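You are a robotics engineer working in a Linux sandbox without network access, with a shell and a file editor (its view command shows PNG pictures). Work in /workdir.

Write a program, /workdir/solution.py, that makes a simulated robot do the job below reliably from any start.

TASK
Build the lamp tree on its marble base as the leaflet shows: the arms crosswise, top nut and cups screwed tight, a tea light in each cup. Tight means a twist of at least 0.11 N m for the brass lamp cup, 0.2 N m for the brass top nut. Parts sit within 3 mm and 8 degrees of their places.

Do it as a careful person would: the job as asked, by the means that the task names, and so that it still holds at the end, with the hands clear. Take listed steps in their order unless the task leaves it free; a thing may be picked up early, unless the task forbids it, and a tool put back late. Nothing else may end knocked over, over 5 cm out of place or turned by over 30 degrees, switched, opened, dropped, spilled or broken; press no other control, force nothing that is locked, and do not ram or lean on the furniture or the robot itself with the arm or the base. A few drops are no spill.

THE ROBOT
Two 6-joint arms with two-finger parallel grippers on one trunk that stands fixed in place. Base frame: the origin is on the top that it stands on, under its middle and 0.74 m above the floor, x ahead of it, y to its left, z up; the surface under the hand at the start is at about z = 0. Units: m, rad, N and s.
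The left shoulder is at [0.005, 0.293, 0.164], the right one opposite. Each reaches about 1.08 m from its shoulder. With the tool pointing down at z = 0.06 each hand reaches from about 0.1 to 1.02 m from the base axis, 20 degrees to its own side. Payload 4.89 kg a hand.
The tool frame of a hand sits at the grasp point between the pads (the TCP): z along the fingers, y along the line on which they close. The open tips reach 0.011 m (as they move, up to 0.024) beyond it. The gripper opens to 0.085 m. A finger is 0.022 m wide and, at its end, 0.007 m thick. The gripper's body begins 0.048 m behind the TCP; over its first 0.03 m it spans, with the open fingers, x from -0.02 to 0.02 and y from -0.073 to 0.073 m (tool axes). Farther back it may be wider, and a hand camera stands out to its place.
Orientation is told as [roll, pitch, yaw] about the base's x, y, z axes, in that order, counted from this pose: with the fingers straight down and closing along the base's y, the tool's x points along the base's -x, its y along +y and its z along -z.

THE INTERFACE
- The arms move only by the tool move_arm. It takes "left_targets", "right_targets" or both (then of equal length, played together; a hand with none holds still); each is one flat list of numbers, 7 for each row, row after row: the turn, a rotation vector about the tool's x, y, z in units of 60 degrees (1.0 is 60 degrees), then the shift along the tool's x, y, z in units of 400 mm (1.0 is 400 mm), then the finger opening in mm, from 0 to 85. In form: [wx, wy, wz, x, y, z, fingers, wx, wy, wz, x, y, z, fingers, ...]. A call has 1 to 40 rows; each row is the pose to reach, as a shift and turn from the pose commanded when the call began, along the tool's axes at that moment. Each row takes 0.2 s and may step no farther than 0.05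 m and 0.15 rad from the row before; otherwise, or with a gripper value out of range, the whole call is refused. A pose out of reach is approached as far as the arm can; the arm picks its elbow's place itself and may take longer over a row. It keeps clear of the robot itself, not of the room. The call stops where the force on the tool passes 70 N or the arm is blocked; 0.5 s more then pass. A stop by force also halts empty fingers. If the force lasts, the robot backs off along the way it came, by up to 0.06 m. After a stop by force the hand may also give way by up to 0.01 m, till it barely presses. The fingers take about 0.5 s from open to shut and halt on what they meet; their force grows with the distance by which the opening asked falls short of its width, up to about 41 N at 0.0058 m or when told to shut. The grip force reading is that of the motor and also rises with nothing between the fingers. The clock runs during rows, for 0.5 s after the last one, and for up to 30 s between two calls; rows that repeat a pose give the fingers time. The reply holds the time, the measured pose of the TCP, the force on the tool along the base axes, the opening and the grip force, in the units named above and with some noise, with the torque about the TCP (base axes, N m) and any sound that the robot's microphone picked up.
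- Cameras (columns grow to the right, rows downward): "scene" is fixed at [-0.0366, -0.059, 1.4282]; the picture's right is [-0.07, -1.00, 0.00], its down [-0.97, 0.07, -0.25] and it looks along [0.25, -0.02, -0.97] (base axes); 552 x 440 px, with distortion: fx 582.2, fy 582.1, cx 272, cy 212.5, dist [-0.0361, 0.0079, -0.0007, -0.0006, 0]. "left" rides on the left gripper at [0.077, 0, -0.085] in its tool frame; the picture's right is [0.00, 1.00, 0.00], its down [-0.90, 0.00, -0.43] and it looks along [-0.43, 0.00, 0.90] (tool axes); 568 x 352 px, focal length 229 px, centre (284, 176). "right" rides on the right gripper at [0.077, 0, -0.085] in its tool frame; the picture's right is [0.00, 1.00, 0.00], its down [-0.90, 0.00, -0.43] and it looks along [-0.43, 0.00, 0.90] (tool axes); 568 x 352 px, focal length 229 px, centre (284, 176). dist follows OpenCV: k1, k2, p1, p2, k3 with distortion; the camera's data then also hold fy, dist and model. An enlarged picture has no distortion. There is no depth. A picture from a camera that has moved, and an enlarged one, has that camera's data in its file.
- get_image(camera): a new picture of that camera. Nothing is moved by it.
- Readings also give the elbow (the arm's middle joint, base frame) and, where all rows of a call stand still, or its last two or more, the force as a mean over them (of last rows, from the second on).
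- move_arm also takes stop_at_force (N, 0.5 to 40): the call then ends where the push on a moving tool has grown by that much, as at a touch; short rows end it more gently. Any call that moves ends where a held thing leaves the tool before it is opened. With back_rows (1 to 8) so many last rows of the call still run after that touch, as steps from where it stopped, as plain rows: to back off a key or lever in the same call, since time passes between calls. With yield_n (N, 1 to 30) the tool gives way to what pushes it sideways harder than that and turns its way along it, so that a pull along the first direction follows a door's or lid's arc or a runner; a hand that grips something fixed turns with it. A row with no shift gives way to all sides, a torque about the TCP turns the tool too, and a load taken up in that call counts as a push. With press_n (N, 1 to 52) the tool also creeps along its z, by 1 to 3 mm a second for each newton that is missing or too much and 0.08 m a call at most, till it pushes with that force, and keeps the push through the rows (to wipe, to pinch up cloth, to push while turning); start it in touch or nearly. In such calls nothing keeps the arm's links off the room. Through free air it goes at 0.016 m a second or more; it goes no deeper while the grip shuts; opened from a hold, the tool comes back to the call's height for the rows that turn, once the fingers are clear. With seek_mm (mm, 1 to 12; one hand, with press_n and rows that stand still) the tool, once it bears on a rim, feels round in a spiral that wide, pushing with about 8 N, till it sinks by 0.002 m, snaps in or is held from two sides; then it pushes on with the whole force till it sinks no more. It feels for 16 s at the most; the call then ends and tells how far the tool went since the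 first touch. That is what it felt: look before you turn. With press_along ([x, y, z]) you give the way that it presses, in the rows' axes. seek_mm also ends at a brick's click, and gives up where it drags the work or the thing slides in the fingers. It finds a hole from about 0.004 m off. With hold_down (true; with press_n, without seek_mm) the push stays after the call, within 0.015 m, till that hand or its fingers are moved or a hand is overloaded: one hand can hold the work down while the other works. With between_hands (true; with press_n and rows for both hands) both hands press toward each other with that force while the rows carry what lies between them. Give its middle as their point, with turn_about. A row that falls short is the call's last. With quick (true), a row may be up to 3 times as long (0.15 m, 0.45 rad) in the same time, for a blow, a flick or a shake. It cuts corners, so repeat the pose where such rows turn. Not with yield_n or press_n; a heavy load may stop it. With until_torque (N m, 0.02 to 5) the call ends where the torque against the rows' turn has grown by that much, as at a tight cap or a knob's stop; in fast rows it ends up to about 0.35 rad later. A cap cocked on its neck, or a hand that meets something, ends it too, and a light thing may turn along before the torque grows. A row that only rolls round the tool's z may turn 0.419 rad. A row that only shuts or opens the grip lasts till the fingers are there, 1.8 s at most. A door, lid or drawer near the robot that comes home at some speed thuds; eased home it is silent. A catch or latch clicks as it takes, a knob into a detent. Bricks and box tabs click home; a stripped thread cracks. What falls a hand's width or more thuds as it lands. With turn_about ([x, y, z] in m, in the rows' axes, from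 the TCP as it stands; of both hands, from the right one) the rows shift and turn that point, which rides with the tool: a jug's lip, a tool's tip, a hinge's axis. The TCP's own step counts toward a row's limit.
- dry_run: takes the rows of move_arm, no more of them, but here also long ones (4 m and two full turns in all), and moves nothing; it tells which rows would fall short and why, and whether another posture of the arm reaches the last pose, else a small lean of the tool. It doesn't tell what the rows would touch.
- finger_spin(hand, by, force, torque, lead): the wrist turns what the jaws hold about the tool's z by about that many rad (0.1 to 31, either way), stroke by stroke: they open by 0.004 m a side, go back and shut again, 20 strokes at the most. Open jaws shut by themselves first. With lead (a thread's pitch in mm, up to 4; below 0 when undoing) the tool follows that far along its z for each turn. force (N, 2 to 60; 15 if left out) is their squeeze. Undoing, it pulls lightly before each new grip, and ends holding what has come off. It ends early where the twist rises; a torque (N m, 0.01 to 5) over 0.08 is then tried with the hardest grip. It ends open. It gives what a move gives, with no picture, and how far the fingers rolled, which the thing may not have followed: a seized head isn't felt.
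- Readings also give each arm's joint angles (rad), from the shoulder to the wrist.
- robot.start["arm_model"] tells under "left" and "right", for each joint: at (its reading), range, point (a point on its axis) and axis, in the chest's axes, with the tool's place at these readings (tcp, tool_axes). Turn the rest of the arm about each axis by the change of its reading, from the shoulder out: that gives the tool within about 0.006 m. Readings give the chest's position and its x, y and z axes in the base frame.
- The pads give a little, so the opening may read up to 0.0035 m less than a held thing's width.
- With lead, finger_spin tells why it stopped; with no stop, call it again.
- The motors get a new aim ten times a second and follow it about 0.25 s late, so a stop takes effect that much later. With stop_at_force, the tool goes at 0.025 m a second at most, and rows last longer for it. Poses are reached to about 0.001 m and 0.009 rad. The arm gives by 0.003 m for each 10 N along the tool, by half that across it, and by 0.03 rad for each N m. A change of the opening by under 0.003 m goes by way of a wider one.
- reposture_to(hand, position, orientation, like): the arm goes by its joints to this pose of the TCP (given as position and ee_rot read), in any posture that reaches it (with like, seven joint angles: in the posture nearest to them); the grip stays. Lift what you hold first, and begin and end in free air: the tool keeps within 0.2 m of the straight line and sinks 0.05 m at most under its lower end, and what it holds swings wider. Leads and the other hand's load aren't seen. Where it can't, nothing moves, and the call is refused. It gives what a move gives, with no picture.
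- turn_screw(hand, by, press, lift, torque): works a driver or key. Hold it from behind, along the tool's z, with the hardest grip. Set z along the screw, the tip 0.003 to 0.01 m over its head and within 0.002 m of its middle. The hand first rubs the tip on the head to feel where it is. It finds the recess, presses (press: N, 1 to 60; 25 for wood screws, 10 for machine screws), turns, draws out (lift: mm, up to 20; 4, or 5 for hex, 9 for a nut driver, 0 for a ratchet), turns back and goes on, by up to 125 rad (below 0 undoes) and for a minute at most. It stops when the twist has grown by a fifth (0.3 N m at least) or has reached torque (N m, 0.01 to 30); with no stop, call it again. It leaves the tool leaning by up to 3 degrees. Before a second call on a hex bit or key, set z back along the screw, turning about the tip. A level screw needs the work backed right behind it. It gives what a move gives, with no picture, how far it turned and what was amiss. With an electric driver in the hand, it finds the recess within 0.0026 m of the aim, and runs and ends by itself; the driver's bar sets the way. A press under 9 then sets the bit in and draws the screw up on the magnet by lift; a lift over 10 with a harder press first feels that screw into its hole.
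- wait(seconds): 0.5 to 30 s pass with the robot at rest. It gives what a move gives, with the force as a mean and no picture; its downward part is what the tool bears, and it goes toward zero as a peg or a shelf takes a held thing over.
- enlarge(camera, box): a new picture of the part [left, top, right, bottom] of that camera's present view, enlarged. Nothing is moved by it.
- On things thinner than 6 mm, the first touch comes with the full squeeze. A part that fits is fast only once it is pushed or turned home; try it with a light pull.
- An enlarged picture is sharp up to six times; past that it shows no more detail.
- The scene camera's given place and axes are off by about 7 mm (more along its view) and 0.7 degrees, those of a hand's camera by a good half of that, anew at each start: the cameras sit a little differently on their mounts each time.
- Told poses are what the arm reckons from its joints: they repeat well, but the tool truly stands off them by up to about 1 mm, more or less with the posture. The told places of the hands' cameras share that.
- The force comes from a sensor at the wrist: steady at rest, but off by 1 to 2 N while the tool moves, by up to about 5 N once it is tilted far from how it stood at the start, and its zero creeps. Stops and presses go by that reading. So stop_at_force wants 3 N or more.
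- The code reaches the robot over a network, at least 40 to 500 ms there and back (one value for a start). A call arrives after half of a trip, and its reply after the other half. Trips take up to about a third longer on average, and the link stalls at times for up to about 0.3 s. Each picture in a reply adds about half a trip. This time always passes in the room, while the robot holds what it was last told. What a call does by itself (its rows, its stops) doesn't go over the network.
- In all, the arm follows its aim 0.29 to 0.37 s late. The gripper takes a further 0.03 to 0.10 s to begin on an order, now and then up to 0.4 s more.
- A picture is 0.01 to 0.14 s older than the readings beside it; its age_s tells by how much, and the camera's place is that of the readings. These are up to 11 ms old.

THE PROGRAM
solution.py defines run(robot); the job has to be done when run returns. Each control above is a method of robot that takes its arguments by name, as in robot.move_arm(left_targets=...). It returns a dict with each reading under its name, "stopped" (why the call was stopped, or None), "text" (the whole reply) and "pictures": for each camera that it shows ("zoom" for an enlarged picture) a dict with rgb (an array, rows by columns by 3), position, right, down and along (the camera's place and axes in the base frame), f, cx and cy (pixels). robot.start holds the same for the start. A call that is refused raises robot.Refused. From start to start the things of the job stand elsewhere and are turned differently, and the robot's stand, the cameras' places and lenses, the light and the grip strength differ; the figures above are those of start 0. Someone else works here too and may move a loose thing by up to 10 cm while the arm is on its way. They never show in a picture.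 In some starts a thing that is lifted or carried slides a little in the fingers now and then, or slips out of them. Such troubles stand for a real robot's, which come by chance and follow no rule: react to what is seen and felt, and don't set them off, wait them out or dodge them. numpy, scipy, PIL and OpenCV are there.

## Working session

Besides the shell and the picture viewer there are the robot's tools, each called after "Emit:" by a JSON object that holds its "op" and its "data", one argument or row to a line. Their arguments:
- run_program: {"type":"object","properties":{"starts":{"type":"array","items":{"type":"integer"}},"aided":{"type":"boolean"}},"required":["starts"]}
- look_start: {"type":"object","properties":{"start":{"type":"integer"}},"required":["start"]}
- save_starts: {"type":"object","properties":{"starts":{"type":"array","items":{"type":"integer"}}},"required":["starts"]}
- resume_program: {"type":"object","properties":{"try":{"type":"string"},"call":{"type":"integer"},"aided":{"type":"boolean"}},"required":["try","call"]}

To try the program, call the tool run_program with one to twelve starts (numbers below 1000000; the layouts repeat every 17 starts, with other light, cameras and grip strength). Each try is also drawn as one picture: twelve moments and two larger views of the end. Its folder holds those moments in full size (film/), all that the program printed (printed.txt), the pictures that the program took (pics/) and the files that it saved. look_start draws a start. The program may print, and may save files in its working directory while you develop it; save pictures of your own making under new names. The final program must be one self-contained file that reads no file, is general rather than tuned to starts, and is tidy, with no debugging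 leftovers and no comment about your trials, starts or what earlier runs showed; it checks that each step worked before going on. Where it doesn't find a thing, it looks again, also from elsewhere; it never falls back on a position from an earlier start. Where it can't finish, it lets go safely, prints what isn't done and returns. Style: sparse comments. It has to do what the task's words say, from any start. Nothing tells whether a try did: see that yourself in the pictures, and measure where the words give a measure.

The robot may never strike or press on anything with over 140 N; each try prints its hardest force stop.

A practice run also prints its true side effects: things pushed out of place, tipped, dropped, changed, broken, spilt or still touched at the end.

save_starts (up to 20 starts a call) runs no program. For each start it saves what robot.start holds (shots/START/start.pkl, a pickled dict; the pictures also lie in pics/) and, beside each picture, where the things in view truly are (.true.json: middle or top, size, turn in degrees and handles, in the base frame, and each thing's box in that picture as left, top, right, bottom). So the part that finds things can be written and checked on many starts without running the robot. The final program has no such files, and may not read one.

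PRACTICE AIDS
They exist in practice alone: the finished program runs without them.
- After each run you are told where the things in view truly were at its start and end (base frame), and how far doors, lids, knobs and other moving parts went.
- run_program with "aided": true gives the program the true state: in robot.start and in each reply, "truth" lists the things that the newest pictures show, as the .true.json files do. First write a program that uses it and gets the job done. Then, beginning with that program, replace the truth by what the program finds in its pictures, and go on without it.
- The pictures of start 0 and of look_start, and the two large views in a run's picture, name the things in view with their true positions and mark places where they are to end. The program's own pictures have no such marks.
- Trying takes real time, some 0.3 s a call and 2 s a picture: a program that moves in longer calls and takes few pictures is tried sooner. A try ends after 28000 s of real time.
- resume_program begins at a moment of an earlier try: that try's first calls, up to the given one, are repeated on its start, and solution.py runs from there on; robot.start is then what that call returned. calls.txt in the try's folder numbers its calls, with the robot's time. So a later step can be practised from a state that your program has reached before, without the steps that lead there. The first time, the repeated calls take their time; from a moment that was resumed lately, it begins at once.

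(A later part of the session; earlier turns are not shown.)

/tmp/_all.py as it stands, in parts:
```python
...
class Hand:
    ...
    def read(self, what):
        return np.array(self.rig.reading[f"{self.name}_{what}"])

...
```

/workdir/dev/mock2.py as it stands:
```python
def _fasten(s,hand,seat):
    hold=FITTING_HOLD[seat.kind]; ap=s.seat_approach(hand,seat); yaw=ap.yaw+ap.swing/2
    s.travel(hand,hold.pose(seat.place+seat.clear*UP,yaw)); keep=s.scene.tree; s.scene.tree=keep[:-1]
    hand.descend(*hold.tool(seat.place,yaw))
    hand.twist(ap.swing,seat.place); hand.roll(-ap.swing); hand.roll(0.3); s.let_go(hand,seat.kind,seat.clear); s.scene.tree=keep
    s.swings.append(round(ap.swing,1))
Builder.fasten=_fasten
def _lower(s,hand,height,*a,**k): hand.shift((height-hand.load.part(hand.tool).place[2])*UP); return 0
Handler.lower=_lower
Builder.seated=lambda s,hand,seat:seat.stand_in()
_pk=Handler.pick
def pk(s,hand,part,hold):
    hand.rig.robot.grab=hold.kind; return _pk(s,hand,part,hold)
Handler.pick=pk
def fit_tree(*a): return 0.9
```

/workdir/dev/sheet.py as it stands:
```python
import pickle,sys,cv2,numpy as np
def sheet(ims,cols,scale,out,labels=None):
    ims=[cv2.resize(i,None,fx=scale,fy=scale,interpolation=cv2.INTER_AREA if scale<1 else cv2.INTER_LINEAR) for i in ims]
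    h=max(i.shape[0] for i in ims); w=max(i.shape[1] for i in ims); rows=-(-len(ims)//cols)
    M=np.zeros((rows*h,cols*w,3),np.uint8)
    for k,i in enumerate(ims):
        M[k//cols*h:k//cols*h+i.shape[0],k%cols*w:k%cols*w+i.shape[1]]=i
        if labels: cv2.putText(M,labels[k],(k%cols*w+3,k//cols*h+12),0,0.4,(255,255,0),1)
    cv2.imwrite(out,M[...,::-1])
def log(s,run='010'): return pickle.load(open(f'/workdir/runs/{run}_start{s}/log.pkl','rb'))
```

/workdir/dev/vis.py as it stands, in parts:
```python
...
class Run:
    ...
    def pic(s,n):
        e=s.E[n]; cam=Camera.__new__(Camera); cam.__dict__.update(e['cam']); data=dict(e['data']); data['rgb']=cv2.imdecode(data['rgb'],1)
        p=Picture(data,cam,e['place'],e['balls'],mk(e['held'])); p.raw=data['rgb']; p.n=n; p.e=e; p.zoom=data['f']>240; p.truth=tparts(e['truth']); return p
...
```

```bash
cd /workdir && grep "seated tea" runs/036_start60/trace.txt | cut -c1-100; ls runs/036_start60/pics | tail -8
```

```text
[1581.3 c1030 p119]   -> seated tea light@[ 0.3182 -0.0398  0.1002]
[1647.0 c1071 p126]   -> seated tea light@[ 0.1221 -0.0006  0.1003]
[1711.4 c1112 p133]   -> seated tea light@[0.2341 0.0477 0.1701]
[1841.1 c1194 p144]   -> seated tea light@[ 0.206  -0.0861  0.1699]
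949_zoom.json
949_zoom.png
952_zoom.json
952_zoom.png
955_zoom.json
955_zoom.png
964_zoom.json
964_zoom.png
```

```bash
cd /workdir && cat > /tmp/v.py <<'EOF'
exec(open('/workdir/dev/vis.py').read())
R=Run('036_start60'); ns=sorted(R.E)
ims=[R.pic(n).raw for n in (126,141,142,144)]
cv2.imwrite('/tmp/v.png',np.vstack([np.hstack(ims[:2]),np.hstack(ims[2:])])[...,::-1])
EOF
python /tmp/v.py; cat src/b_body.py src/c_parts.py
```

```text
# ---------------------------------------------------------------- the robot's body

SHOULDER_OUT, FOREARM_OUT, WRIST_OUT = 0.138, 0.007, 0.134
UPPER_ARM, FOREARM, WRIST_LINK, TOOL_LENGTH = 0.425, 0.392, 0.1, 0.242
MAST = np.array([[0, 0, 0.02, 0.055], [0, 0, 0.06, 0.05], [0.025, 0, 0.1, 0.045], [-0.04, 0, 0.1, 0.045],
                 [-0.09, 0, 0.1, 0.045]] + [[-0.28 * h, 0, 0.11 + h, 0.03] for h in np.arange(0.03, 1.0, 0.035)])


def fingertip(opening):
    """How far the fingertips reach beyond the TCP."""
    return np.sqrt(0.057 ** 2 - (opening / 2 - 0.0055) ** 2) - 0.0323


def hand_balls(opening):
    """Balls (x, y, z, radius) in the tool frame that cover the gripper and its camera."""
    tip, half = fingertip(opening), opening / 2
    balls = [[0, 0, -0.135, 0.043], [0, 0, -0.1, 0.043], [-0.032, 0, -0.088, 0.022],
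             [0.052, 0, -0.103, 0.012], [0.083, 0, -0.098, 0.024], [0, 0, -0.068, 0.023]]
    for s in (-1, 1):
        balls += [[0, s * 0.028, -0.07, 0.024], [0, s * 0.054, -0.066, 0.022],
                  [0, s * (half / 2 + 0.037), tip / 2 - 0.056, 0.018],
                  [0, s * (half + 0.004), tip - 0.05, 0.015], [0, s * (half + 0.02), tip - 0.052, 0.015]]
        balls += [[x, s * (half + 0.004 + 0.1 * back), tip - back, 0.006 + 0.05 * back]
                  for x in (-0.006, 0.006) for back in (0.006, 0.018, 0.03)]
    return np.array(balls)


class Arm:
    """Kinematics of one arm, elbow up and wrist outward; the left arm mirrors the right."""

    def __init__(self, name, start):
        model = start["arm_model"][name]
        self.name = name
        self.flip = MIRROR if name == "left" else np.ones(3)
        self.shoulder = (np.array(model["point"][0]) + [0, 0, start["chest position"][2]]) * self.flip
        self.limits = np.delete(np.array(model["range"]), 2, axis=0)

    def solve(self, place, frame, margin=0.06):
        """Joint angles for tool poses; NaN where a pose is out of reach or near a limit."""
        frame = frame * self.flip[:, None] * self.flip
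        x, z = frame[..., 0], frame[..., 2]
        wrist = place * self.flip - TOOL_LENGTH * z - self.shoulder
        with np.errstate(invalid="ignore"):
            reach = np.sqrt(wrist[..., 0] ** 2 + wrist[..., 1] ** 2 - WRIST_OUT ** 2)
            pan = np.arctan2(wrist[..., 1], wrist[..., 0]) - np.arctan2(WRIST_OUT, reach)
            ahead, inward = self._plane(pan)
            bend = np.arccos(np.sum(z * inward, -1))
            pitch = np.arctan2(-np.sum(z * ahead, -1), -z[..., 2])
            link = np.cos(pitch)[..., None] * ahead - np.sin(pitch)[..., None] * UP
            a, b = reach - WRIST_LINK * np.cos(pitch), wrist[..., 2] + WRIST_LINK * np.sin(pitch)
            elbow = np.arccos((a * a + b * b - UPPER_ARM ** 2 - FOREARM ** 2) / (2 * UPPER_ARM * FOREARM))
            lift = np.arctan2(a, b) - np.arctan2(FOREARM * np.sin(elbow), UPPER_ARM + FOREARM * np.cos(elbow))
            roll = np.arctan2(-np.sum(x * np.cross(z, link), -1), -np.sum(x * link, -1))
            q = np.stack([pan, lift, elbow, lift + elbow - pitch, bend, roll], -1)
            good = ((q > self.limits[:, 0] + margin) & (q < self.limits[:, 1] - margin)).all(-1)
            good &= (reach > 0.08) & (elbow > 0.25) & (np.sin(bend) > 0.35)
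        return np.where(good[..., None], q, np.nan)

    @staticmethod
    def _plane(pan):
        c, s, zero = np.cos(pan), np.sin(pan), np.zeros_like(pan)
        return np.stack([c, s, zero], -1), np.stack([-s, c, zero], -1)

    def link_balls(self, q):
        """Centres (poses, balls, 3) and radii of balls that cover the links, from the foot to the wrist."""
        ahead, inward = self._plane(q[:, 0])

        def slanted(angle):
            return np.sin(angle)[:, None] * ahead + np.cos(angle)[:, None] * UP

        upper, fore = slanted(q[:, 1]), slanted(q[:, 1] + q[:, 2])
        pitch = q[:, 1] + q[:, 2] - q[:, 3]
        link = slanted(pitch + np.pi / 2)
        tool = np.cos(q[:, 4:5]) * inward - np.sin(q[:, 4:5]) * slanted(pitch)
        shoulder = self.shoulder + 0 * ahead
        elbow = shoulder + UPPER_ARM * upper
        knuckle = elbow + FOREARM * fore
        wrist = knuckle + WRIST_OUT * inward
        balls = [(shoulder + h * UP, r) for h, r in ((-0.15, 0.078), (-0.1, 0.066), (-0.05, 0.064), (0.01, 0.068))]
        balls += [(shoulder + d * inward, r) for d, r in ((0.06, 0.063), (0.11, 0.064), (0.15, 0.07))]
        balls += [(shoulder + SHOULDER_OUT * inward + d * upper, 0.056) for d in np.linspace(0.07, 0.355, 7)]
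        balls += [(elbow + d * inward, r) for d, r in ((0.15, 0.07), (0.09, 0.064), (0.03, 0.063))]
        balls += [(elbow + FOREARM_OUT * inward + d * fore, r)
                  for d, r in zip(np.linspace(0.04, 0.35, 9), [0.054, 0.048] + [0.043] * 7)]
        balls += [(knuckle + d * inward, r) for d, r in ((-0.015, 0.05), (0.04, 0.043), (0.085, 0.043))]
        balls += [(wrist + d * link, r) for d, r in ((-0.017, 0.048), (0.025, 0.043), (0.06, 0.043))]
        balls += [(wrist + WRIST_LINK * link + d * tool, r) for d, r in ((-0.017, 0.048), (0.03, 0.043), (0.07, 0.043))]
        return np.stack([c for c, _ in balls], 1) * self.flip, np.array([r for _, r in balls])

    def balls(self, place, frame, opening, q=None):
        """Balls (x, y, z, radius) in the base frame that cover the whole arm."""
        centres, radii = self.link_balls((self.solve(place, frame) if q is None else q)[None])
        tool = hand_balls(opening)
        return np.vstack([np.c_[centres[0], radii], np.c_[place + tool[:, :3] @ frame.T, tool[:, 3]]])


# ---------------------------------------------------------------- shapes (origin at the middle of the foot)

class Solid:
    """A profile of (distance from the axis, height), swept round a circle or, with half sizes, round a rectangle.

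    A hollow one hides nothing; a shiny one mirrors the felt and shows no edges while it stands upright.
    """

    GRID = 0.0001

    def __init__(self, profile, half=None, at=(0, 0, 0), hollow=False, shiny=False, spacing=0.0013):
        self.profile = profile = np.array(profile, float) / 1000
        self.half, self.at = half and np.array(half) / 1000, np.array(at) / 1000
        self.hollow, self.shiny = hollow, shiny
        if half:
            signs = np.array([[1, 1], [-1, 1], [-1, -1], [1, -1]])
            flat = signs * (self.half + profile[:, :1, None])
        else:
            angles = np.arange(48) * np.pi / 24
            flat = profile[:, :1, None] * np.c_[np.cos(angles), np.sin(angles)]
        self.rings = self.at + np.dstack([flat, np.broadcast_to(profile[:, 1:], flat.shape[:2])])
        self._list_edges(spacing)
        self.low = profile.min(0) - 3 * self.GRID
        cells = np.round((profile - self.low) / self.GRID).astype(np.int32)
        section = cv2.fillPoly(np.zeros(cells.max(0)[::-1] + 4, np.uint8), [cells], 1)
        self.section = cv2.erode(section, np.ones((5, 5)), borderValue=0).astype(bool)

    def _list_edges(self, spacing):
        corner = self.rings
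        beside = np.roll(corner, -1, 1)
        normal = unit(np.cross(beside[1:] - corner[:-1], corner[1:] - beside[:-1]))
        below, above = np.concatenate([normal[-1:], normal]), np.concatenate([normal, normal[:1]])
        groups = [(corner[1:-1], beside[1:-1], below[1:-1], above[1:-1]), (corner[:-1], corner[1:], np.roll(normal, 1, 1), normal)]
        first, last, one, other = (np.concatenate([group[i].reshape(-1, 3) for group in groups]) for i in range(4))
        ends = np.cumsum(np.linalg.norm(last - first, axis=1))
        marks = np.arange(spacing / 2, ends[-1], spacing)
        edge = np.searchsorted(ends, marks)
        self.points = last[edge] - (ends[edge] - marks)[:, None] * unit(last - first)[edge]
        self.tangents, self.faces = unit(last - first)[edge], np.stack([one[edge], other[edge]])
        self.crease = (self.faces[0] * self.faces[1]).sum(1) < np.cos(0.6)

    def edges(self, eye):
        """Points and directions of the creases and outlines that face the eye."""
        facing = (self.faces * (eye - self.points)).sum(2) > 0
        shown = (facing[0] != facing[1]) | (facing[0] & self.crease)
        return self.points[shown], self.tangents[shown]

    def blocks(self, starts, rays):
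        """Which of the rays run through the solid."""
        with np.errstate(divide="ignore", invalid="ignore"):
            bounds = (np.array([self.rings.min((0, 1)), self.rings.max((0, 1))])[:, None] - starts) / rays
        enters, leaves = np.maximum(bounds.min(0).max(1), 0.0006), bounds.max(0).min(1)
        crossing = (enters < leaves) & (not self.hollow)
        steps = enters[crossing, None] + (leaves - enters)[crossing, None] * np.linspace(0, 1, 40)
        crossing[crossing] = self.contains(starts[crossing, None] + steps[..., None] * rays[crossing, None]).any(1)
        return crossing

    def contains(self, points):
        x, y, z = np.moveaxis(points - self.at, -1, 0)
        out = np.hypot(x, y) if self.half is None else np.maximum(abs(x) - self.half[0], abs(y) - self.half[1])
        rows, columns = self.section.shape
        row = np.clip((z - self.low[1]) / self.GRID + 0.5, 0, rows - 1).astype(int)
        return self.section[row, np.clip((out - self.low[0]) / self.GRID + 0.5, 6 * (self.low[0] < 0), columns - 1).astype(int)]


def block(half, height, spacing):
    """A box; sizes in mm. Rounded edges show a little below the true top."""
    return Solid([(-min(half), 0), (0, 0), (0, height), (-min(half), height)], half, spacing=spacing)


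def bead(girth, height, neck=12.0, collar=3.5, band=2.0, proud=0.15):
    """A barrel with a collar at each end and a band round its middle; sizes in mm."""
    middle, sag = height / 2, girth - proud - neck
    arc = ((middle - collar) ** 2 + sag ** 2) / (2 * sag)
    belly = [(neck + sag - arc + np.sqrt(arc ** 2 - (z - middle) ** 2), z) for z in np.linspace(collar, middle - band, 6)]
    lower = [(8.8, middle), (8.85, 1.05), (9.9, 0), (13.5, 0), (13.5, collar), *belly, (girth, middle - band)]
    return [Solid(lower + [(r, height - z) for r, z in lower[::-1]])]


def bar(half_length):
    stud = [(0, 15), (2.85, 15), (2.93, 22.2), (2.1, 23.1), (0, 23.1)]
    hole = Solid([(0.3, 14.9), (0, 14.9), (0, 14.85)], (6, 6), hollow=True)
    return [block((half_length + 0.1, 15.1), 14.2, 0.003), hole] + [
        Solid(stud, at=(side * (half_length - 16), 0, 0), spacing=0.0008) for side in (-1, 1)]


SHAPES = {
    "base": [block((65.1, 65.1), 30.5, 0.005),
             Solid([(-5.9, 32), (0, 32), (0, 154.2), (-1.6, 156.2), (-5.9, 156.2)], (5.92, 5.92), spacing=0.0017),
             Solid([(0, 156.2), (3.9, 156.2), (3.9, 166.8), (3, 168.2), (0, 168.2)], spacing=0.001)],
    "red bead": bead(20.95, 40),
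    "green bead": bead(17.9, 55),
    "long arm": bar(116),
    "short arm": bar(84),
    "top nut": [Solid([(0, 0), (13.45, 0), (13.5, 13.8), (6, 19), (8.9, 21.4), (10.15, 24), (10.4, 26.5), (9.9, 29.3), (8.4, 32),
                       (6, 34.1), (2.9, 35.5), (1.25, 45.6), (0, 46)])],
    "cup": [Solid([(0, 0), (12, 0), (12, 10), (22.3, 11), (22.55, 23), (20.75, 23), (20.4, 13), (0, 13)])],
    "tea light": [Solid([(0, 0), (19, 0), (19.05, 17.9), (0, 17.9)], shiny=True)] + [
        Solid([(rim, 17.85), (rim, 17.9), (0, 17.9)], hollow=True) for rim in (18.25, 19.05)],
}

HEIGHT = {kind: max(solid.rings[..., 2].max() for solid in solids) for kind, solids in SHAPES.items()}
WIDTH = {kind: 2 * solids[0].rings[..., 1].max() for kind, solids in SHAPES.items()}
BAR_REACH = {"long arm": 0.116, "short arm": 0.084}
SLAB_HALF, SLAB_TOP, POST_HALF, POST_TOP, TIP_TOP = 0.065, 0.032, 0.006, 0.156, 0.168
BAR_HALF, BAR_TOP, STUD_INSET, CUP_FLOOR = 0.015, 0.015, 0.016, 0.013


def prism(middle, half=(0, 0), yaw=0.0, radius=0.0, low=0.0, high=0.0, slope=0.0):
    """An upright obstacle with rounded corners; with a slope it rises as a wedge along its x."""
    return [middle[0], middle[1], yaw, half[0], half[1], radius, low, high, slope]


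class Part:
    def __init__(self, kind, place, frame=np.eye(3)):
        self.kind, self.place, self.frame = kind, np.array(place, float), np.array(frame, float)

    @classmethod
    def resting(cls, kind, middle, frame):
        """A part that lies on the table."""
        part = cls(kind, np.zeros(3), frame)
        part.place = np.r_[middle[:2] - part.middle[:2], -part.lowest]
        return part

    @property
    def middle(self):
        return self.at([0, 0, HEIGHT[self.kind] / 2])

    @property
    def lowest(self):
        return self.at(SHAPES[self.kind][0].rings)[..., 2].min()

    @property
    def lean(self):
        return np.arccos(np.clip(self.frame[2, 2], -1, 1))

    @property
    def upright(self):
        return self.lean < 0.25

    def flipped(self):
        return Part(self.kind, self.at([0, 0, HEIGHT[self.kind]]), self.frame * [1, -1, -1])

    def copy(self):
        return Part(self.kind, self.place, self.frame)

    def at(self, points):
        return self.place + np.asarray(points, float) @ self.frame.T

    def surroundings(self, margin):
        points = self.at(np.vstack([solid.rings.reshape(-1, 3) for solid in SHAPES[self.kind]]))
        return points[:, None] + margin * np.array([[1, 0, 0], [0, 1, 0], [-1, 0, 0], [0, -1, 0]])

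    def balls(self):
        """Balls (x, y, z, radius) in the part's own frame that cover it."""
        if self.kind in BAR_REACH:
            end = BAR_REACH[self.kind] - 0.009
            return np.array([[x, y, 0.009, 0.012] for x in np.linspace(-end, end, 15) for y in (-0.006, 0.006)])
        radius, height = WIDTH[self.kind] / 2, HEIGHT[self.kind]
        if height > 1.2 * radius:
            return np.array([[0, 0, z, radius] for z in (0.75 * radius, height - 0.75 * radius)])
        ring = np.arange(8) * np.pi / 4
        return np.array([[(radius - 0.01) * np.cos(a), (radius - 0.01) * np.sin(a), height / 2, 0.012] for a in ring])

    def prisms(self):
        z, yaw = self.place[2], heading(self.frame)
        if self.kind == "base":
            return [prism(self.place, (SLAB_HALF, SLAB_HALF), yaw, high=z + SLAB_TOP),
                    prism(self.place, (POST_HALF, POST_HALF), yaw, high=z + TIP_TOP)]
        corners = self.at(np.vstack([solid.rings.reshape(-1, 3) for solid in SHAPES[self.kind][:1]]))
        low, high = corners[:, 2].min(), corners[:, 2].max()
        if self.kind in BAR_REACH:
            studs = [prism(self.stud(side), radius=0.003, low=high, high=high + 0.009) for side in (-1, 1)]
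            return [prism(self.place, (BAR_REACH[self.kind], BAR_HALF), yaw, low=low, high=high + 0.001)] + studs
        radius = np.linalg.norm((corners - self.middle)[:, :2], axis=1).max()
        return [prism(self.middle, radius=radius, low=low, high=high)]

    def stud(self, side):
        return self.at([side * (BAR_REACH[self.kind] - STUD_INSET), 0, BAR_TOP])
```

View /tmp/v.png

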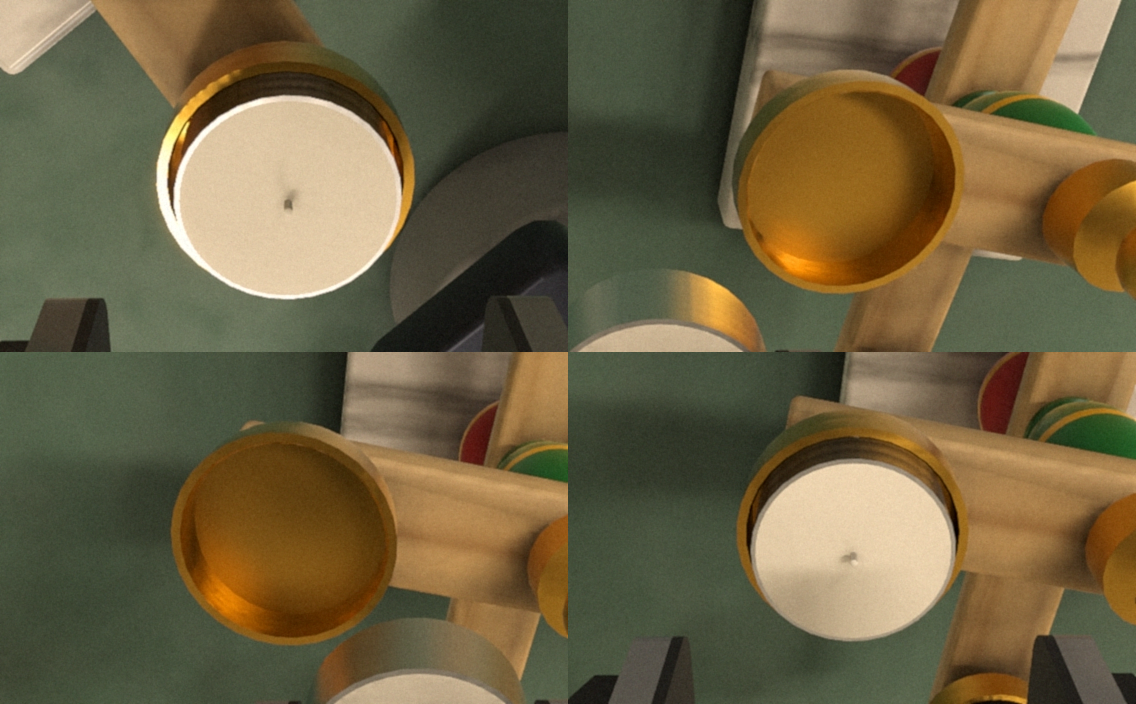

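```bash
cd /workdir && for s in 50 58 59 60 61 62 63 64 65 66 67 68; do echo -n "$s: "; grep " tighten " runs/036_start$s/trace.txt | grep -v "None grip" | sed -E 's/.*tighten (top nut|cup) ([0-9.]{1,5})[0-9]* grip ([0-9.]+).*, ([0-9.-]+)\]$/\1 \2(\4) g\3;/' | tr '\n' ' '; echo; done; cat src/d_plan.py src/j_hold.py
```

```text
50: top nut 0.387(0.19) g32.6; cup 0.24(0.49) g32.9; cup 0.24(0.3) g32.3; cup 0.24(0.3) g32.4; cup 0.24(0.55) g32.1; 
58: top nut 0.33(0.37) g45.1; cup 0.24(0.26) g44.5; cup 0.24(0.49) g44.7; cup 0.24(0.51) g45.1; cup 0.24(0.28) g43.9; 
59: top nut 0.275(0.24) g26.3; cup 0.24(0.29) g26.8; cup 0.24(0.39) g26.3; cup 0.24(0.25) g25.4; cup 0.24(0.27) g26.1; 
60: top nut 0.372(0.29) g34.8; cup 0.24(0.45) g34.2; cup 0.24(0.45) g34.8; cup 0.24(0.27) g34.3; cup 0.24(0.41) g34.7; 
61: top nut 0.29(0.08) g29.2; cup 0.24(0.67) g29.3; cup 0.24(0.48) g29.8; cup 0.24(0.44) g30.0; cup 0.24(0.33) g28.3; 
62: top nut 0.33(0.4) g42.9; cup 0.24(0.41) g42.5; cup 0.24(0.35) g43.0; cup 0.24(0.56) g42.8; cup 0.24(0.27) g42.6; 
63: top nut 0.373(0.24) g33.8; cup 0.24(0.43) g33.8; cup 0.24(0.44) g34.2; cup 0.24(0.65) g33.5; cup 0.24(0.32) g33.3; 
64: top nut 0.267(0.15) g26.9; cup 0.24(0.37) g25.2; cup 0.24(0.32) g25.9; cup 0.24(0.34) g26.5; cup 0.24(0.28) g26.3; 
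65: top nut 0.397(0.11) g36.4; cup 0.24(0.47) g37.0; cup 0.24(0.37) g36.5; cup 0.24(0.42) g36.7; cup 0.24(0.47) g37.3; 
66: top nut 0.33(0.43) g33.2; cup 0.24(0.48) g33.5; cup 0.24(0.35) g32.5; cup 0.24(0.42) g32.8; cup 0.24(0.32) g32.1; 
67: top nut 0.33(0.43) g39.5; cup 0.24(0.46) g39.8; cup 0.24(0.34) g37.7; cup 0.24(0.57) g39.6; cup 0.24(0.35) g40.3; 
68: top nut 0.33(0.37) g41.3; cup 0.24(0.35) g40.4; cup 0.24(0.45) g40.5; cup 0.24(0.4) g40.5; cup 0.24(0.46) g40.8; 


# ---------------------------------------------------------------- clearance and routes
# A pose is (x, y, z, yaw, tilt).

def gap_to_prisms(points, prisms):
    x, y, yaw, half_x, half_y, radius, low, high, slope = prisms.T.astype(np.float32)
    dx, dy, z = points[..., 0:1] - x, points[..., 1:2] - y, points[..., 2:3]
    u, v = dx * np.cos(yaw) + dy * np.sin(yaw), dy * np.cos(yaw) - dx * np.sin(yaw)
    flat = np.hypot(np.maximum(abs(u) - half_x, 0), np.maximum(abs(v) - half_y, 0)) - radius
    gap = np.hypot(np.maximum(flat, 0), np.maximum(np.maximum(low - z, z - high), 0))
    over_wedge = np.where(slope > 0, (z - slope * (u + half_x)) / np.hypot(1, slope), 0)
    return np.maximum(gap, over_wedge).min(-1)


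def gap_to_balls(points, centres, radii):
    centres = centres.astype(np.float32)
    squares = (points ** 2).sum(-1)[..., None] + (centres ** 2).sum(-1)[..., None, :]
    squares -= 2 * points @ np.swapaxes(centres, -1, -2)
    return (np.sqrt(np.maximum(squares, 0)) - radii.astype(np.float32)).min(-1)


def between(a, b, step=0.015, angle=0.06):
    """Evenly spaced poses after a, up to and including b."""
    a, b = np.asarray(a, float), np.asarray(b, float)
    count = np.ceil(max(np.linalg.norm(b[:3] - a[:3]) / step, np.linalg.norm(b[3:] - a[3:]) / angle, 1))
    return a + np.outer(np.arange(1, count + 1) / count, b - a)


class Space:
    """What one arm, with given balls at its tool, has to keep clear of."""

    LINK_MARGIN, HAND_TO_SHOULDER = 0.01, 0.018

    def __init__(self, arm, tool_balls, prisms, balls, bounds):
        self.arm, self.tool_balls, self.balls, self.bounds = arm, tool_balls, balls, bounds
        self.prisms = np.array(prisms or [prism((9, 9))])
        # The shoulder's housing sweeps low over the table, so a tree near it bars all that lies beyond.
        pans, housing = np.arange(1.5, -3, -0.05), 6
        centres, radii = arm.link_balls(np.outer(pans, [1, 0, 0, 0, 0, 0]))
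        barred = gap_to_prisms(centres[:, housing], self.prisms) < radii[housing] + self.LINK_MARGIN + 0.004
        self.least_pan = pans[barred].max(initial=-4)

    def slack(self, poses):
        """The least clearance of each pose; -1 where it is out of reach."""
        poses = np.atleast_2d(poses)
        if len(poses) > 300:
            return np.concatenate([self.slack(poses[i:i + 300]) for i in range(0, len(poses), 300)])
        return self.slack_at(poses[:, :3], tool_frame(poses[:, 3], poses[:, 4]))

    def slack_at(self, places, frames):
        q = self.arm.solve(places, frames)
        reached = q[:, 0] > self.least_pan
        result = np.full(len(places), -1.0)
        if not reached.any():
            return result
        links, link_radii = self.arm.link_balls(q[reached])
        tool = places[reached, None] + self.tool_balls[:, :3] @ np.swapaxes(frames[reached], 1, 2)
        foot, trunk, wrist = 4, 17, 29
        points = np.concatenate([links[:, foot:], tool], 1).astype(np.float32)
        radii = np.concatenate([link_radii[foot:] + self.LINK_MARGIN, self.tool_balls[:, 3]])
        gap = np.minimum(gap_to_prisms(points, self.prisms), gap_to_balls(points, self.balls[:, :3], self.balls[:, 3]))
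        right, left, back = self.bounds
        gap = np.minimum.reduce([gap, points[..., 1] - right, left - points[..., 1], back - points[..., 0]])
        gap = np.minimum(gap, points[..., 2] + np.where(radii < 0.013, 0.015, 0))
        outer = slice(wrist - foot, None)
        gap[:, outer] = np.minimum(gap[:, outer], gap_to_balls(points[:, outer], links[:, :trunk], link_radii[:trunk]))
        hand = slice(len(link_radii) - foot, None)
        guarded = link_radii[:wrist] + self.HAND_TO_SHOULDER * (np.arange(wrist) < trunk)
        gap[:, hand] = np.minimum(gap[:, hand], gap_to_balls(points[:, hand], links[:, :wrist], guarded))
        result[reached] = (gap - radii).min(1)
        return result

    def route(self, start, goal, wanted):
        """Corner poses of a way from start to goal that keeps the wanted clearance except near its ends; or None."""
        start, goal = np.array(start, float), np.array(goal, float)
        first, last = self.slack([start, goal])
        first = 0 if first == -1 else first
        if last < min(0, first) - 0.002:
            return None
        joints = [self.arm.solve(pose[:3], tool_frame(*pose[3:]), margin=-1) for pose in (start, goal)]
        unwinding = np.nan_to_num((joints[1] - joints[0]) @ [1, 0, 0, 0, 0, -1]) * self.arm.flip[1]
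        goal[3] = start[3] + unwinding + wrap(goal[3] - start[3] - unwinding)

        def free_share(a, b):
            poses = between(a, b)
            need = np.minimum.reduce([np.full(len(poses), wanted)] + [
                slack - 0.002 + 0.12 * np.linalg.norm(poses[:, :3] - end[:3], axis=1)
                for slack, end in ((first, start), (last, goal))])
            return np.logical_and.accumulate(self.slack(poses) >= need).mean()

        def lifted(pose, z):
            return np.r_[pose[:2], max(pose[2], z), pose[3:]]

        for z in (0, 0.1, 0.15, 0.2, 0.25, 0.3, 0.36):
            corners = [start, lifted(start, z), lifted(goal, z), goal]
            if all(free_share(a, b) == 1 for a, b in zip(corners, corners[1:])):
                return shorten(corners, free_share)
        corners = search_route(start, goal, free_share)
        return shorten(corners, free_share) if corners else None


def shorten(corners, free_share):
    kept, i = [], 0
    while i < len(corners) - 1:
        i = next(j for j in range(len(corners) - 1, i, -1) if j == i + 1 or free_share(corners[i], corners[j]) == 1)
        kept.append(corners[i])
    return kept


def search_route(start, goal, free_share):
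    """Grows a random tree from either end until the two meet."""
    random = np.random.default_rng(0)
    scale = np.array([1, 1, 1, 0.08, 0.25])
    low = np.minimum(start, goal) - [0.15, 0.15, 0, 0.7, 0.3]
    high = np.maximum(start, goal) + [0.25, 0.15, 0.15, 0.7, 0.3]
    trees = [[[start]], [[goal]]]

    def grow(tree, aim):
        branch = tree[np.argmin(np.linalg.norm((np.array([branch[-1] for branch in tree]) - aim) * scale, axis=1))]
        share = free_share(branch[-1], aim)
        if share > 0:
            tree.append(branch + [branch[-1] + (aim - branch[-1]) * (share if share == 1 else 0.8 * share)])
        return share

    for attempt in range(800):
        grown, other = trees[attempt % 2], trees[1 - attempt % 2]
        if grow(grown, random.uniform(low, high)) > 0 and grow(other, grown[-1][-1]) == 1:
            return trees[0][-1] + trees[1][-1][-2::-1]
    return None


# ---------------------------------------------------------------- holds and seats

ALL_YAWS = np.arange(-np.pi, np.pi, np.pi / 24)


class Hold:
    """How the fingers take a part: they touch it at a height along it, at some depth behind their tips.

    The hand's tilt and the part's lean are those at picking up; both are less by turning at setting down.
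    """

    def __init__(self, kind, height, depth, tilt=0.0, along=0.0, aside=0.0, lean=0.0, turning=0.0):
        self.kind, self.tilt, self.lean = kind, tilt, lean
        self.touch = np.array([along, 0, height])
        self.foot = tool_frame(0.0, tilt) @ [aside, 0, fingertip(WIDTH[kind]) - depth] - tipped(0.0, lean) @ self.touch
        self.level = -Part(kind, np.zeros(3), tipped(0.0, lean)).lowest
        self.turned = Hold(kind, height, depth, tilt - turning, along, aside, lean - turning) if turning else self

    def poses(self, place, yaws):
        """The hand's poses for the part with its foot at that place."""
        return np.c_[place - about_z(yaws) @ self.foot, yaws, np.full(len(yaws), self.tilt)]

    def pose(self, place, yaw):
        return self.poses(place, [yaw])[0]

    def tool(self, place, yaw):
        return self.pose(place, yaw)[:3], tool_frame(yaw, self.tilt)

    def yaws(self, part):
        """The hand's yaws that fit the way the part lies."""
        if self.kind in BAR_REACH:
            return heading(part.frame) + np.array([0, np.pi])
        if abs(np.sin(self.lean)) < 0.2:
            return ALL_YAWS
        return np.arctan2(part.frame[1:2, 2], part.frame[0, 2]) + np.pi * (self.lean > 0)


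# The beads and the long arm are held so that the post passes beside the hand.
FITTING_HOLD = {hold.kind: hold for hold in (
    Hold("red bead", 0.02, 0.0085, tilt=-0.95), Hold("green bead", 0.0275, 0.0135, tilt=-0.69),
    Hold("long arm", 0.009, 0.005, tilt=0.15, along=-0.044), Hold("short arm", 0.008, 0.0057),
    Hold("top nut", 0.008, 0.005), Hold("cup", 0.017, 0.009), Hold("tea light", 0.0145, 0.004))}
# Where each round part is widest: the middle of that band and half its height.
BAND = {"red bead": (0.02, 0.003), "green bead": (0.0275, 0.003), "top nut": (0.007, 0.006), "cup": (0.017, 0.005),
        "tea light": (0.009, 0.008)}
FINGER_HALF, GREATEST_TURN = 0.011, 1.8


def toppled_hold(kind, tilt, lean, turning):
    """The hold that gets most of a toppled part's band between the pads and keeps the fingertips off the table."""
    height, half = BAND[kind]
    aside, depth = np.array(list(product(np.arange(-0.008, 0.0081, 0.001), np.arange(-0.002, 0.0121, 0.001)))).T
    band = np.outer(np.linspace(-half, half, 9), tool_frame(0.0, tilt - lean)[2])
    merit = np.clip(np.minimum(FINGER_HALF - abs(aside + band[:, :1]), depth - band[:, 2:]), 0, 0.005).mean(0)
    for less, clearance in ((0, 0.002), (turning, 0.0)):
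        touch = Part.resting(kind, np.zeros(3), tipped(0.0, lean - less)).at([0, 0, height])[2]
        x, _, z = tool_frame(0.0, tilt - less)[2]
        merit -= 2 * np.maximum(clearance - (touch - aside * x - FINGER_HALF * abs(x) + depth * z), 0)
    best = np.argmax(merit)
    return Hold(kind, height, depth[best], tilt, 0.0, aside[best], lean, turning)


def righting_holds(kind, lean):
    """Holds that bring a toppled part upright, or as near to that as the hand can turn."""
    turning = min(abs(lean), GREATEST_TURN)
    for high, sign in product((0.47, 0.4), (np.sign(lean), -np.sign(lean))):
        high = min(high * turning, 0.78)
        yield toppled_hold(kind, high if sign > 0 else high - turning, sign * abs(lean), sign * turning)


def shifting_holds(part):
    """Holds that serve to stand a part up or to bring it to a better place, the best first."""
    kind, tilts = part.kind, (0, -0.3, 0.3, -0.6, 0.6, -0.9, 0.9)
    if not part.upright:
        yield from righting_holds(kind, part.lean)
        yield from (toppled_hold(kind, tilt, sign * part.lean, 0.0) for tilt, sign in product(tilts, (1, -1)))
        return
    height = {"red bead": 0.02, "green bead": 0.0275, "cup": 0.017, "tea light": 0.012}.get(kind, 0.011)
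    for tilt, along in product(tilts, (0, -0.045, 0.045) if kind in BAR_REACH else (0,)):
        depth = min(0.012, (height - 0.003 - 0.007 * abs(np.sin(tilt))) / np.cos(tilt))
        yield Hold(kind, height, depth, tilt, along, 0.004 * np.sign(tilt))


Thread = namedtuple("Thread", "pitch length needed ample step")
THREAD = {"top nut": Thread(0.00125, 0.0075, 0.2, 0.33, 0.07), "cup": Thread(0.001, 0.0035, 0.11, 0.24, 0.0175)}
POST_LEVELS = {"red bead": 0.032, "long arm": 0.072, "green bead": 0.087, "short arm": 0.142, "top nut": 0.157}


class Seat:
    """Where a part belongs: on which guide (the post, a stud or a cup), and how deep below that guide's top."""

    def __init__(self, kind, guide, height, depth, along=0.0, yaws=None):
        self.kind, self.guide, self.height, self.depth, self.along, self.turns = kind, guide, height, depth, along, yaws
        self.standing_out = THREAD[kind].length if kind in THREAD else 0.0
        self.clear = max(depth, HEIGHT[kind]) + 0.03
        self.part, self.tried = None, False

    @property
    def place(self):
        return np.r_[self.guide.at([self.along, 0, 0])[:2], self.height]

    @property
    def entry(self):
        return self.place + self.depth * UP

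    @property
    def yaws(self):
        return ALL_YAWS if self.turns is None else heading(self.guide.frame) + np.array(self.turns)

    def ring(self, radius):
        """Points round the guide's top."""
        rim = about_z(np.arange(8) * np.pi / 4) @ [radius, 0, 0]
        return np.vstack([self.entry + rim + 0.001 * UP, self.entry + rim - 0.007 * UP])

    def stand_in(self):
        return Part(self.kind, self.place, about_z(self.yaws[0]))


def on_post(kind, base, quarter):
    """quarter tells along which of the slab's edges the long arm runs."""
    turns = np.pi / 2 * (quarter + (kind == "short arm")) + np.array([0, np.pi]) if kind in BAR_REACH else None
    return Seat(kind, base, POST_LEVELS[kind], TIP_TOP - POST_LEVELS[kind], yaws=turns)


def on_stud(arm, side):
    return Seat("cup", arm, arm.place[2] + BAR_TOP, HEIGHT[arm.kind] - BAR_TOP, side * (BAR_REACH[arm.kind] - STUD_INSET))


def in_cup(cup):
    return Seat("tea light", cup, cup.place[2] + CUP_FLOOR, HEIGHT["cup"] - CUP_FLOOR)


def planned_seats(base, quarter):
    """All seats in the leaflet's order, with stand-ins for their guides."""
    posts = [on_post(kind, base, quarter) for kind in POST_LEVELS]
    studs = [on_stud(seat.stand_in(), side) for seat in posts if seat.kind in BAR_REACH for side in (-1, 1)]
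    return posts + studs + [in_cup(seat.stand_in()) for seat in studs]
```

```bash
cd /workdir && cat src/h_table.py; grep -H "TROUBLE" runs/02[0-9]*/trace.txt runs/03*/trace.txt | grep -i "slip" | sed -E 's/runs\/([0-9a-z_]+)\/trace.txt:\[ *([0-9.]+)[^]]*\] TROUBLE/\1 \2/' | sed -E "s/array\(//g; s/ +/ /g" | cut -c1-290
```

```text
# ---------------------------------------------------------------- the table and what else stands on it

class Table:
    """A map of how often the cameras have seen the felt bare or covered, and the obstacles that follow from it."""

    CELL = 0.005
    XS, YS = np.arange(0.0, 1.0, CELL), np.arange(-1.1, 1.1, CELL)
    POINTS = np.dstack(np.broadcast_arrays(XS[:, None], YS, 0.0))

    def __init__(self, arms):
        self.clear()
        feet = [(arm.shoulder * arm.flip)[:2] for arm in arms]
        self.explained = np.any([np.linalg.norm(self.POINTS[..., :2] - foot, axis=2) < 0.1 for foot in feet + [(0, 0)]], 0)
        self.least = min(y for _, y in feet) - 0.115, max(y for _, y in feet) + 0.115, 0.55
        self.bounds, self.prisms = self.least, []

    def clear(self):
        self.felt, self.covered = (np.zeros(self.POINTS.shape[:2], int) for _ in range(2))

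    def add(self, picture):
        pixels = np.round(picture.project(self.POINTS)).astype(int)
        shown = ((pixels >= 0) & (pixels < picture.size)).all(2) & ((self.POINTS - picture.eye) @ picture.axes[:, 2] > 0.05)
        shown &= np.linalg.norm((self.POINTS - picture.eye)[..., :2], axis=2) < 2 * picture.eye[2]
        columns, rows = np.clip(pixels, 0, picture.size - 1).transpose(2, 0, 1)
        shown &= ~picture.hidden()[rows, columns]
        felt = ndimage.binary_opening(picture.colours == FELT, iterations=2)[rows, columns]
        self.felt += shown & felt
        self.covered += shown & ~felt

    def update(self, parts):
        for part in parts:
            self.explained |= gap_to_prisms(self.POINTS + (part.place[2] + 0.005) * UP, np.array(part.prisms()[:1])) < 0.015
        patches = ndimage.label(ndimage.binary_opening(2 * self.felt > self.covered, iterations=2))[0]
        top = patches == 1 + np.argmax(np.bincount(patches.ravel(), minlength=2)[1:])
        rows = top[(self.XS > 0.2) & (self.XS < 0.5) & top.any(1)]
        if not len(rows):
            return
        right, left = self.YS[rows.argmax(1)], self.YS[::-1][rows[:, ::-1].argmax(1)]
        far = np.where(top.any(0), self.XS[::-1][top[::-1].argmax(0)], 0)
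        right, left, back = np.percentile(right, 35), np.percentile(left, 65), np.percentile(far[abs(self.YS) < 0.6], 90)
        self.bounds = min(right, self.least[0]), max(left, self.least[1]), max(back, self.least[2])
        within = (self.YS > right + 0.015) & (self.YS < left - 0.015)
        far = np.maximum(ndimage.median_filter(far, 5), 0.35)
        self.prisms = self._leaning(far, within & (far < self.bounds[2] - 0.04)) + self._lying(within & (self.XS[:, None] < far - 0.01))

    def _leaning(self, far, blocked):
        """Whatever ends the felt before the back wall is taken to slope up from there."""
        prisms, back = [], self.bounds[2]
        for (run,) in ndimage.find_objects(ndimage.label(blocked)[0]):
            first = run.start
            for last in range(run.start, run.stop):
                if last + 1 == run.stop or np.ptp(far[first:last + 2]) > 0.011:
                    front, low, high = far[first:last + 1].min(), self.YS[first], self.YS[last]
                    prisms.append(prism(((front + back) / 2, (low + high) / 2), ((back - front) / 2, (high - low + self.CELL) / 2),
                                        high=0.28, slope=1.45))
                    first = last + 1
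        return prisms

    def _lying(self, area):
        mask = cv2.morphologyEx((area & (self.covered > 0) & (self.felt == 0) & ~self.explained).astype(np.uint8), cv2.MORPH_OPEN, np.ones((3, 3)))
        prisms = []
        for outline in cv2.findContours(mask, cv2.RETR_EXTERNAL, cv2.CHAIN_APPROX_SIMPLE)[0]:
            middle, sides, angle = cv2.minAreaRect(self.POINTS[outline[:, 0, 1], outline[:, 0, 0], :2].astype(np.float32))
            prisms.append(prism(middle, np.divide(sides, 2), np.radians(angle), radius=self.CELL, high=0.035))
        return prisms

    def bare(self, places, radius):
        """Whether the felt was seen free this far round each place."""
        room = ndimage.distance_transform_edt(np.pad(self.felt, 1))[1:-1, 1:-1] * self.CELL
        cells = np.round((places[:, :2] - self.POINTS[0, 0, :2]) / self.CELL).astype(int)
        return room[tuple(np.clip(cells, 0, np.array(room.shape) - 1).T)] > radius
023_start21 185.7 the long arm slipped out of the fingers ['step', 'mount', 'fetch', 'g', 'pick', 'shift', 'send'] [('left', [ 0.3299, 0.4805, 0.5502, -0.002 , -0.003 ]), 0.0851), ('right', [ 0.4766, 0.2064, 0.0875, -1.5243, 0.154 ]), 0.0)]
023_start21 425.8 the top nut slipped out of the fingers ['step', 'mount', 'g', 'put', 'g', 'aim', 'come_over_tree', 'travel', '_move', 'go', 'send'] [('left', [ 0.1207, 0.16 , 0.2616, 2.882 , -0.002 ]), 0.0), ('right', [ 0.3301, -0.32 , 0.5496, 0.002 , -0.002 ]), 0.0448)]
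023_start26 978.1 the cup slipped out of the fingers ['step', 'mount', 'g', 'put', 'g', 'aim', 'come_over_tree', 'travel', '_move', 'go', 'send'] [('left', [ 0.3298, 0.4795, 0.5505, 0.005 , -0.005 ]), 0.0547), ('right', [ 0.3572, -0.2132, 0.1064, 0.004 , -0.004 ]), 0.0)]
023_start30 1252.7 the cup slipped out of the fingers ['step', 'mount', 'fetch', 'g', 'bring_nearer', 'g', 'set_down', 'travel', '_move', 'go', 'send'] [('left', [ 0.4675, -0.0192, 0.1741, -2.3866, 0.696 ]), 0.0), ('right', [ 0.331 , -0.3199, 0.5503, -0.003 , -0.004 ]), 0.0544)]
025_start0 431.9 the cup slipped out of the fingers
025_start5 403.4 the cup slipped out of the fingers
025_start5 605.0 the cup slipped out of the fingers
026_start0 697.6 the long arm slipped out of the fingers ['step', 'mount', 'fetch', 'g', 'pick', 'shift', 'send'] [('left', [ 0.3299, 0.481 , 0.5508, -0. , -0.002 ]), 0.0361), ('right', [0.4608, 0.2204, 0.0872, 1.4657, 0.154 ]), 0.0)]
026_start3 147.2 the tea light slipped out of the fingers
026_start3 2378.4 the tea light slipped out of the fingers ['step', 'mount', 'fetch', 'g', 'bring_nearer', 'g', 'set_down', 'travel', '_move', 'go', 'send'] [('left', [ 0.3774, -0.176 , 0.3336, -0.1511, -0.306 ]), 0.0), ('right', [ 0.3306, -0.3198, 0.5501, 0. , -0.007 ]), 0.054)]
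035_start47 1178.6 the cup slipped out of the fingers ['step', 'mount', 'fetch', 'g', 'pick', 'shift', 'send'] [('left', [ 0.1919, -0.1546, 0.0908, -2.487 , 0.002 ]), 0.0336), ('right', [ 0.3304, -0.3193, 0.5502, 0. , -0.002 ]), 0.054)]
035_start54 927.7 the cup slipped out of the fingers ['step', 'mount', 'fetch', 'g', 'pick', 'shift', 'send'] [('left', [ 0.3367, -0.1397, 0.0904, -1.309 , -0.004 ]), 0.0364), ('right', [ 0.3299, -0.3194, 0.55 , -0.002 , 0. ]), 0.0547)]
036_start68 839.7 the cup slipped out of the fingers ['step', 'mount', 'fetch', 'g', 'pick', 'shift', 'send'] [('left', [ 0.33 , 0.4797, 0.5504, 0.005 , -0.002 ]), 0.0851), ('right', [ 0.297 , -0.2858, 0.0901, 2.756 , 0.003 ]), 0.0)]
```

```bash
cd /workdir && cat dev/mock.py
```

```text
exec(open('/workdir/dev/vis.py').read())
import sys,traceback,io,contextlib
SRC={**{i:f'017_start{i}' for i in range(8)},**{i:f'020_start{i}' for i in (8,9,10,11,13,14,15,16)},12:'013_start12'}
def world(n):
    f=f'/tmp/world{n}.pkl'
    if not os.path.exists(f):
        r=Run(SRC[n]); e=max([e for e in r.E.values() if len(e['tree'])==1],key=lambda e:(len(e['loose']),-e['n']))
        tree,loose=e['tree'],list(e['loose'])
        if len(loose)<13:
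            T=[t for k in r.E.values() for t in tparts(k['truth']) if t.place[2]<0.003 and t.kind!='base']
            for t in T:
                if all(np.linalg.norm(t.place-l[1])>0.02 for l in loose) and [l[0] for l in loose].count(t.kind)<COUNT[t.kind]: loose.append((t.kind,t.place,t.frame))
        pickle.dump((tree,loose,r.table),open(f,'wb'))
    return pickle.load(open(f,'rb'))
class Fake:
    class Refused(Exception): pass
    def __init__(s,n): s.start=start(n); s.r={k:v for k,v in s.start.items() if k!='pictures'}; s.r['stopped']=None; s.calls=0; s.worst=(1,''); s.m=None; s.tag=''; s.asked={}
    def put(s,h,p,R):
        q=s.m.rig.hands[h].arm.solve(p,R)
        if np.isnan(q[0]): s.note(-1,'unreachable'); return False
        s.r[h+'_position']=p.tolist(); s.r[h+'_ee_rot']=Rotation.from_matrix(R@DOWNWARD.T).as_euler('xyz').tolist(); s.r[h+'_joint angles']=np.insert(q,2,0).tolist(); return True
    def note(s,v,w=''):
        if v<s.worst[0]: s.worst=(round(float(v),4),w+' '+'>'.join(f.name for f in traceback.extract_stack() if f.filename.endswith('_all.py'))[-60:]+' '+s.tag)
    def move_arm(s,**k):
        h='left' if 'left_targets' in k else 'right'; rows=np.reshape(k[h+'_targets'],(-1,7)); hand=s.m.rig.hands[h]; p,R=rpose(s.r,h); s.r=dict(s.r); s.calls+=1
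        assert len(rows)<=40
        d=np.diff(np.vstack([np.zeros(7),rows]),axis=0); assert np.linalg.norm(d[:,3:6],axis=1).max()*.4<0.05
        s.r['clock']+=0.2*len(rows)+0.8; poses=[]
        for r in rows:
            P,Q=p+R@r[3:6]*.4,R@turn(r[:3]*np.pi/3)
            if not s.put(h,P,Q): break
            poses.append(np.r_[P,yaw_and_tilt(Q)])
        w=rows[-1,6]/1000; near=[x for x in s.m.scene.loose+s.m.scene.tree[1:] if np.linalg.norm((x.place-P)[:2])<(0.06 if x.kind in BAR_REACH else 0.03)]
        near.sort(key=lambda x:np.linalg.norm(x.at([0,0,HEIGHT[x.kind]/2])-P)); was=s.asked.get(h,1); s.asked[h]=w
        if w<0.001: w=WIDTH[s.grab] if was>=0.001 else s.r[h+'_grip_width']
        s.r[h+'_grip_width']=w
        if poses:
            parts=s.m.scene.tree+[x for x in s.m.scene.loose if all(np.linalg.norm((x.place-q[:3])[:2])>(0.06 if x.kind in BAR_REACH else 0.03) for q in (P,p))]
            s.note(s.m.space(hand,hand_balls(w),parts,hand.other.balls()).slack(np.array(poses)).min())
        return s.r
    def wait(s,seconds): s.calls+=1; s.r['clock']+=seconds+.5; return s.r
class Dummy: held=[]
Hand.picture=lambda s,points=None:Dummy()
def fit(*a,**k): return 0.9
def _look(s,hand,for_loose=True): s.tree_lost=False; return Dummy()
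Scene.look=_look; Scene.refine=lambda s,h,p:True
Handler.lower=lambda s,hand,height,*a,**k:hand.shift((height-hand.load.part(hand.tool).place[2])*UP)
exec(open('/workdir/dev/mock2.py').read())
def make(n,shift=None):
    f=Fake(n); m=Builder(f); f.m=m; tree,loose,tb=world(n); sc=m.scene
    sc.tree,sc.loose,sc.tree_lost=mk(tree),mk(loose),False
    sc.table.felt,sc.table.covered,sc.table.prisms,sc.table.bounds=tb
    if shift is not None:
        rg=np.random.default_rng(shift)
        for p in [sc.tree[0]]+[sc.loose[i] for i in rg.permutation(len(sc.loose))[:3]]:
            o=np.array(sc.table.prisms+[q for x in sc.tree+sc.loose if x is not p for q in x.prisms()]+[prism((0,0),radius=.1,high=1),prism((0,.293),radius=.08,high=1),prism((0,-.293),radius=.08,high=1)])
            for _ in range(200):
                a=rg.uniform(0,6.28); c=Part(p.kind,p.place+rg.uniform(.04,.1)*np.array([np.cos(a),np.sin(a),0]),p.frame@about_z(rg.uniform(-.3,.3)))
                pts=c.surroundings(0).reshape(-1,3)*[1,1,0]+0.005*UP
                if gap_to_prisms(pts,o).min()>0.025 and pts[:,0].min()>0.06: p.place,p.frame=c.place,c.frame; break
    m.choose_rests()
    for h in m.hands: f.put(h.name,m.rests[h][:3],tool_frame(*m.rests[h][3:]))
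    m.rig.reading=f.r; m.survey=lambda:None
    return m,f
def one(n,shift=None,verbose=False):
    m,f=make(n,shift); t=time.process_time(); relays=[]
    bn=m.bring_nearer
    m.swings=[]
    def b(parts,*a): r=bn(parts,*a); relays.append(parts[0].kind[:5]+('' if r else '!')); return r
    m.bring_nearer=b; ins=m.install
    def i(seat): f.tag=seat.kind; return ins(seat)
    m.install=i
    if not verbose:
        m.persist=lambda step,tries=0:step(0)
    try:
        with contextlib.redirect_stdout(io.StringIO()): m.build(); m.withdraw()
        res='ok'
    except Exception as e: res=f'FAIL {f.tag}: {e}'; one.tb=traceback.format_exc()
    print(n,shift,np.round(m.scene.tree[0].place[:2],2),res,f'cpu{time.process_time()-t:.0f} calls{f.calls} t{f.r["clock"]:.0f}',f.worst[0] if 'tea light' in f.worst[1] and f.worst[0]>0 else f.worst,*relays,*m.swings,list(map(len,[m.dead_ends])),flush=True); return m,f
if __name__=='__main__':
    for a in sys.argv[1:]:
        a=a.split(':'); one(int(a[0]),int(a[1]) if len(a)>1 else None)
        if os.environ.get('TB'): print(getattr(one,'tb','')[:2500])
```

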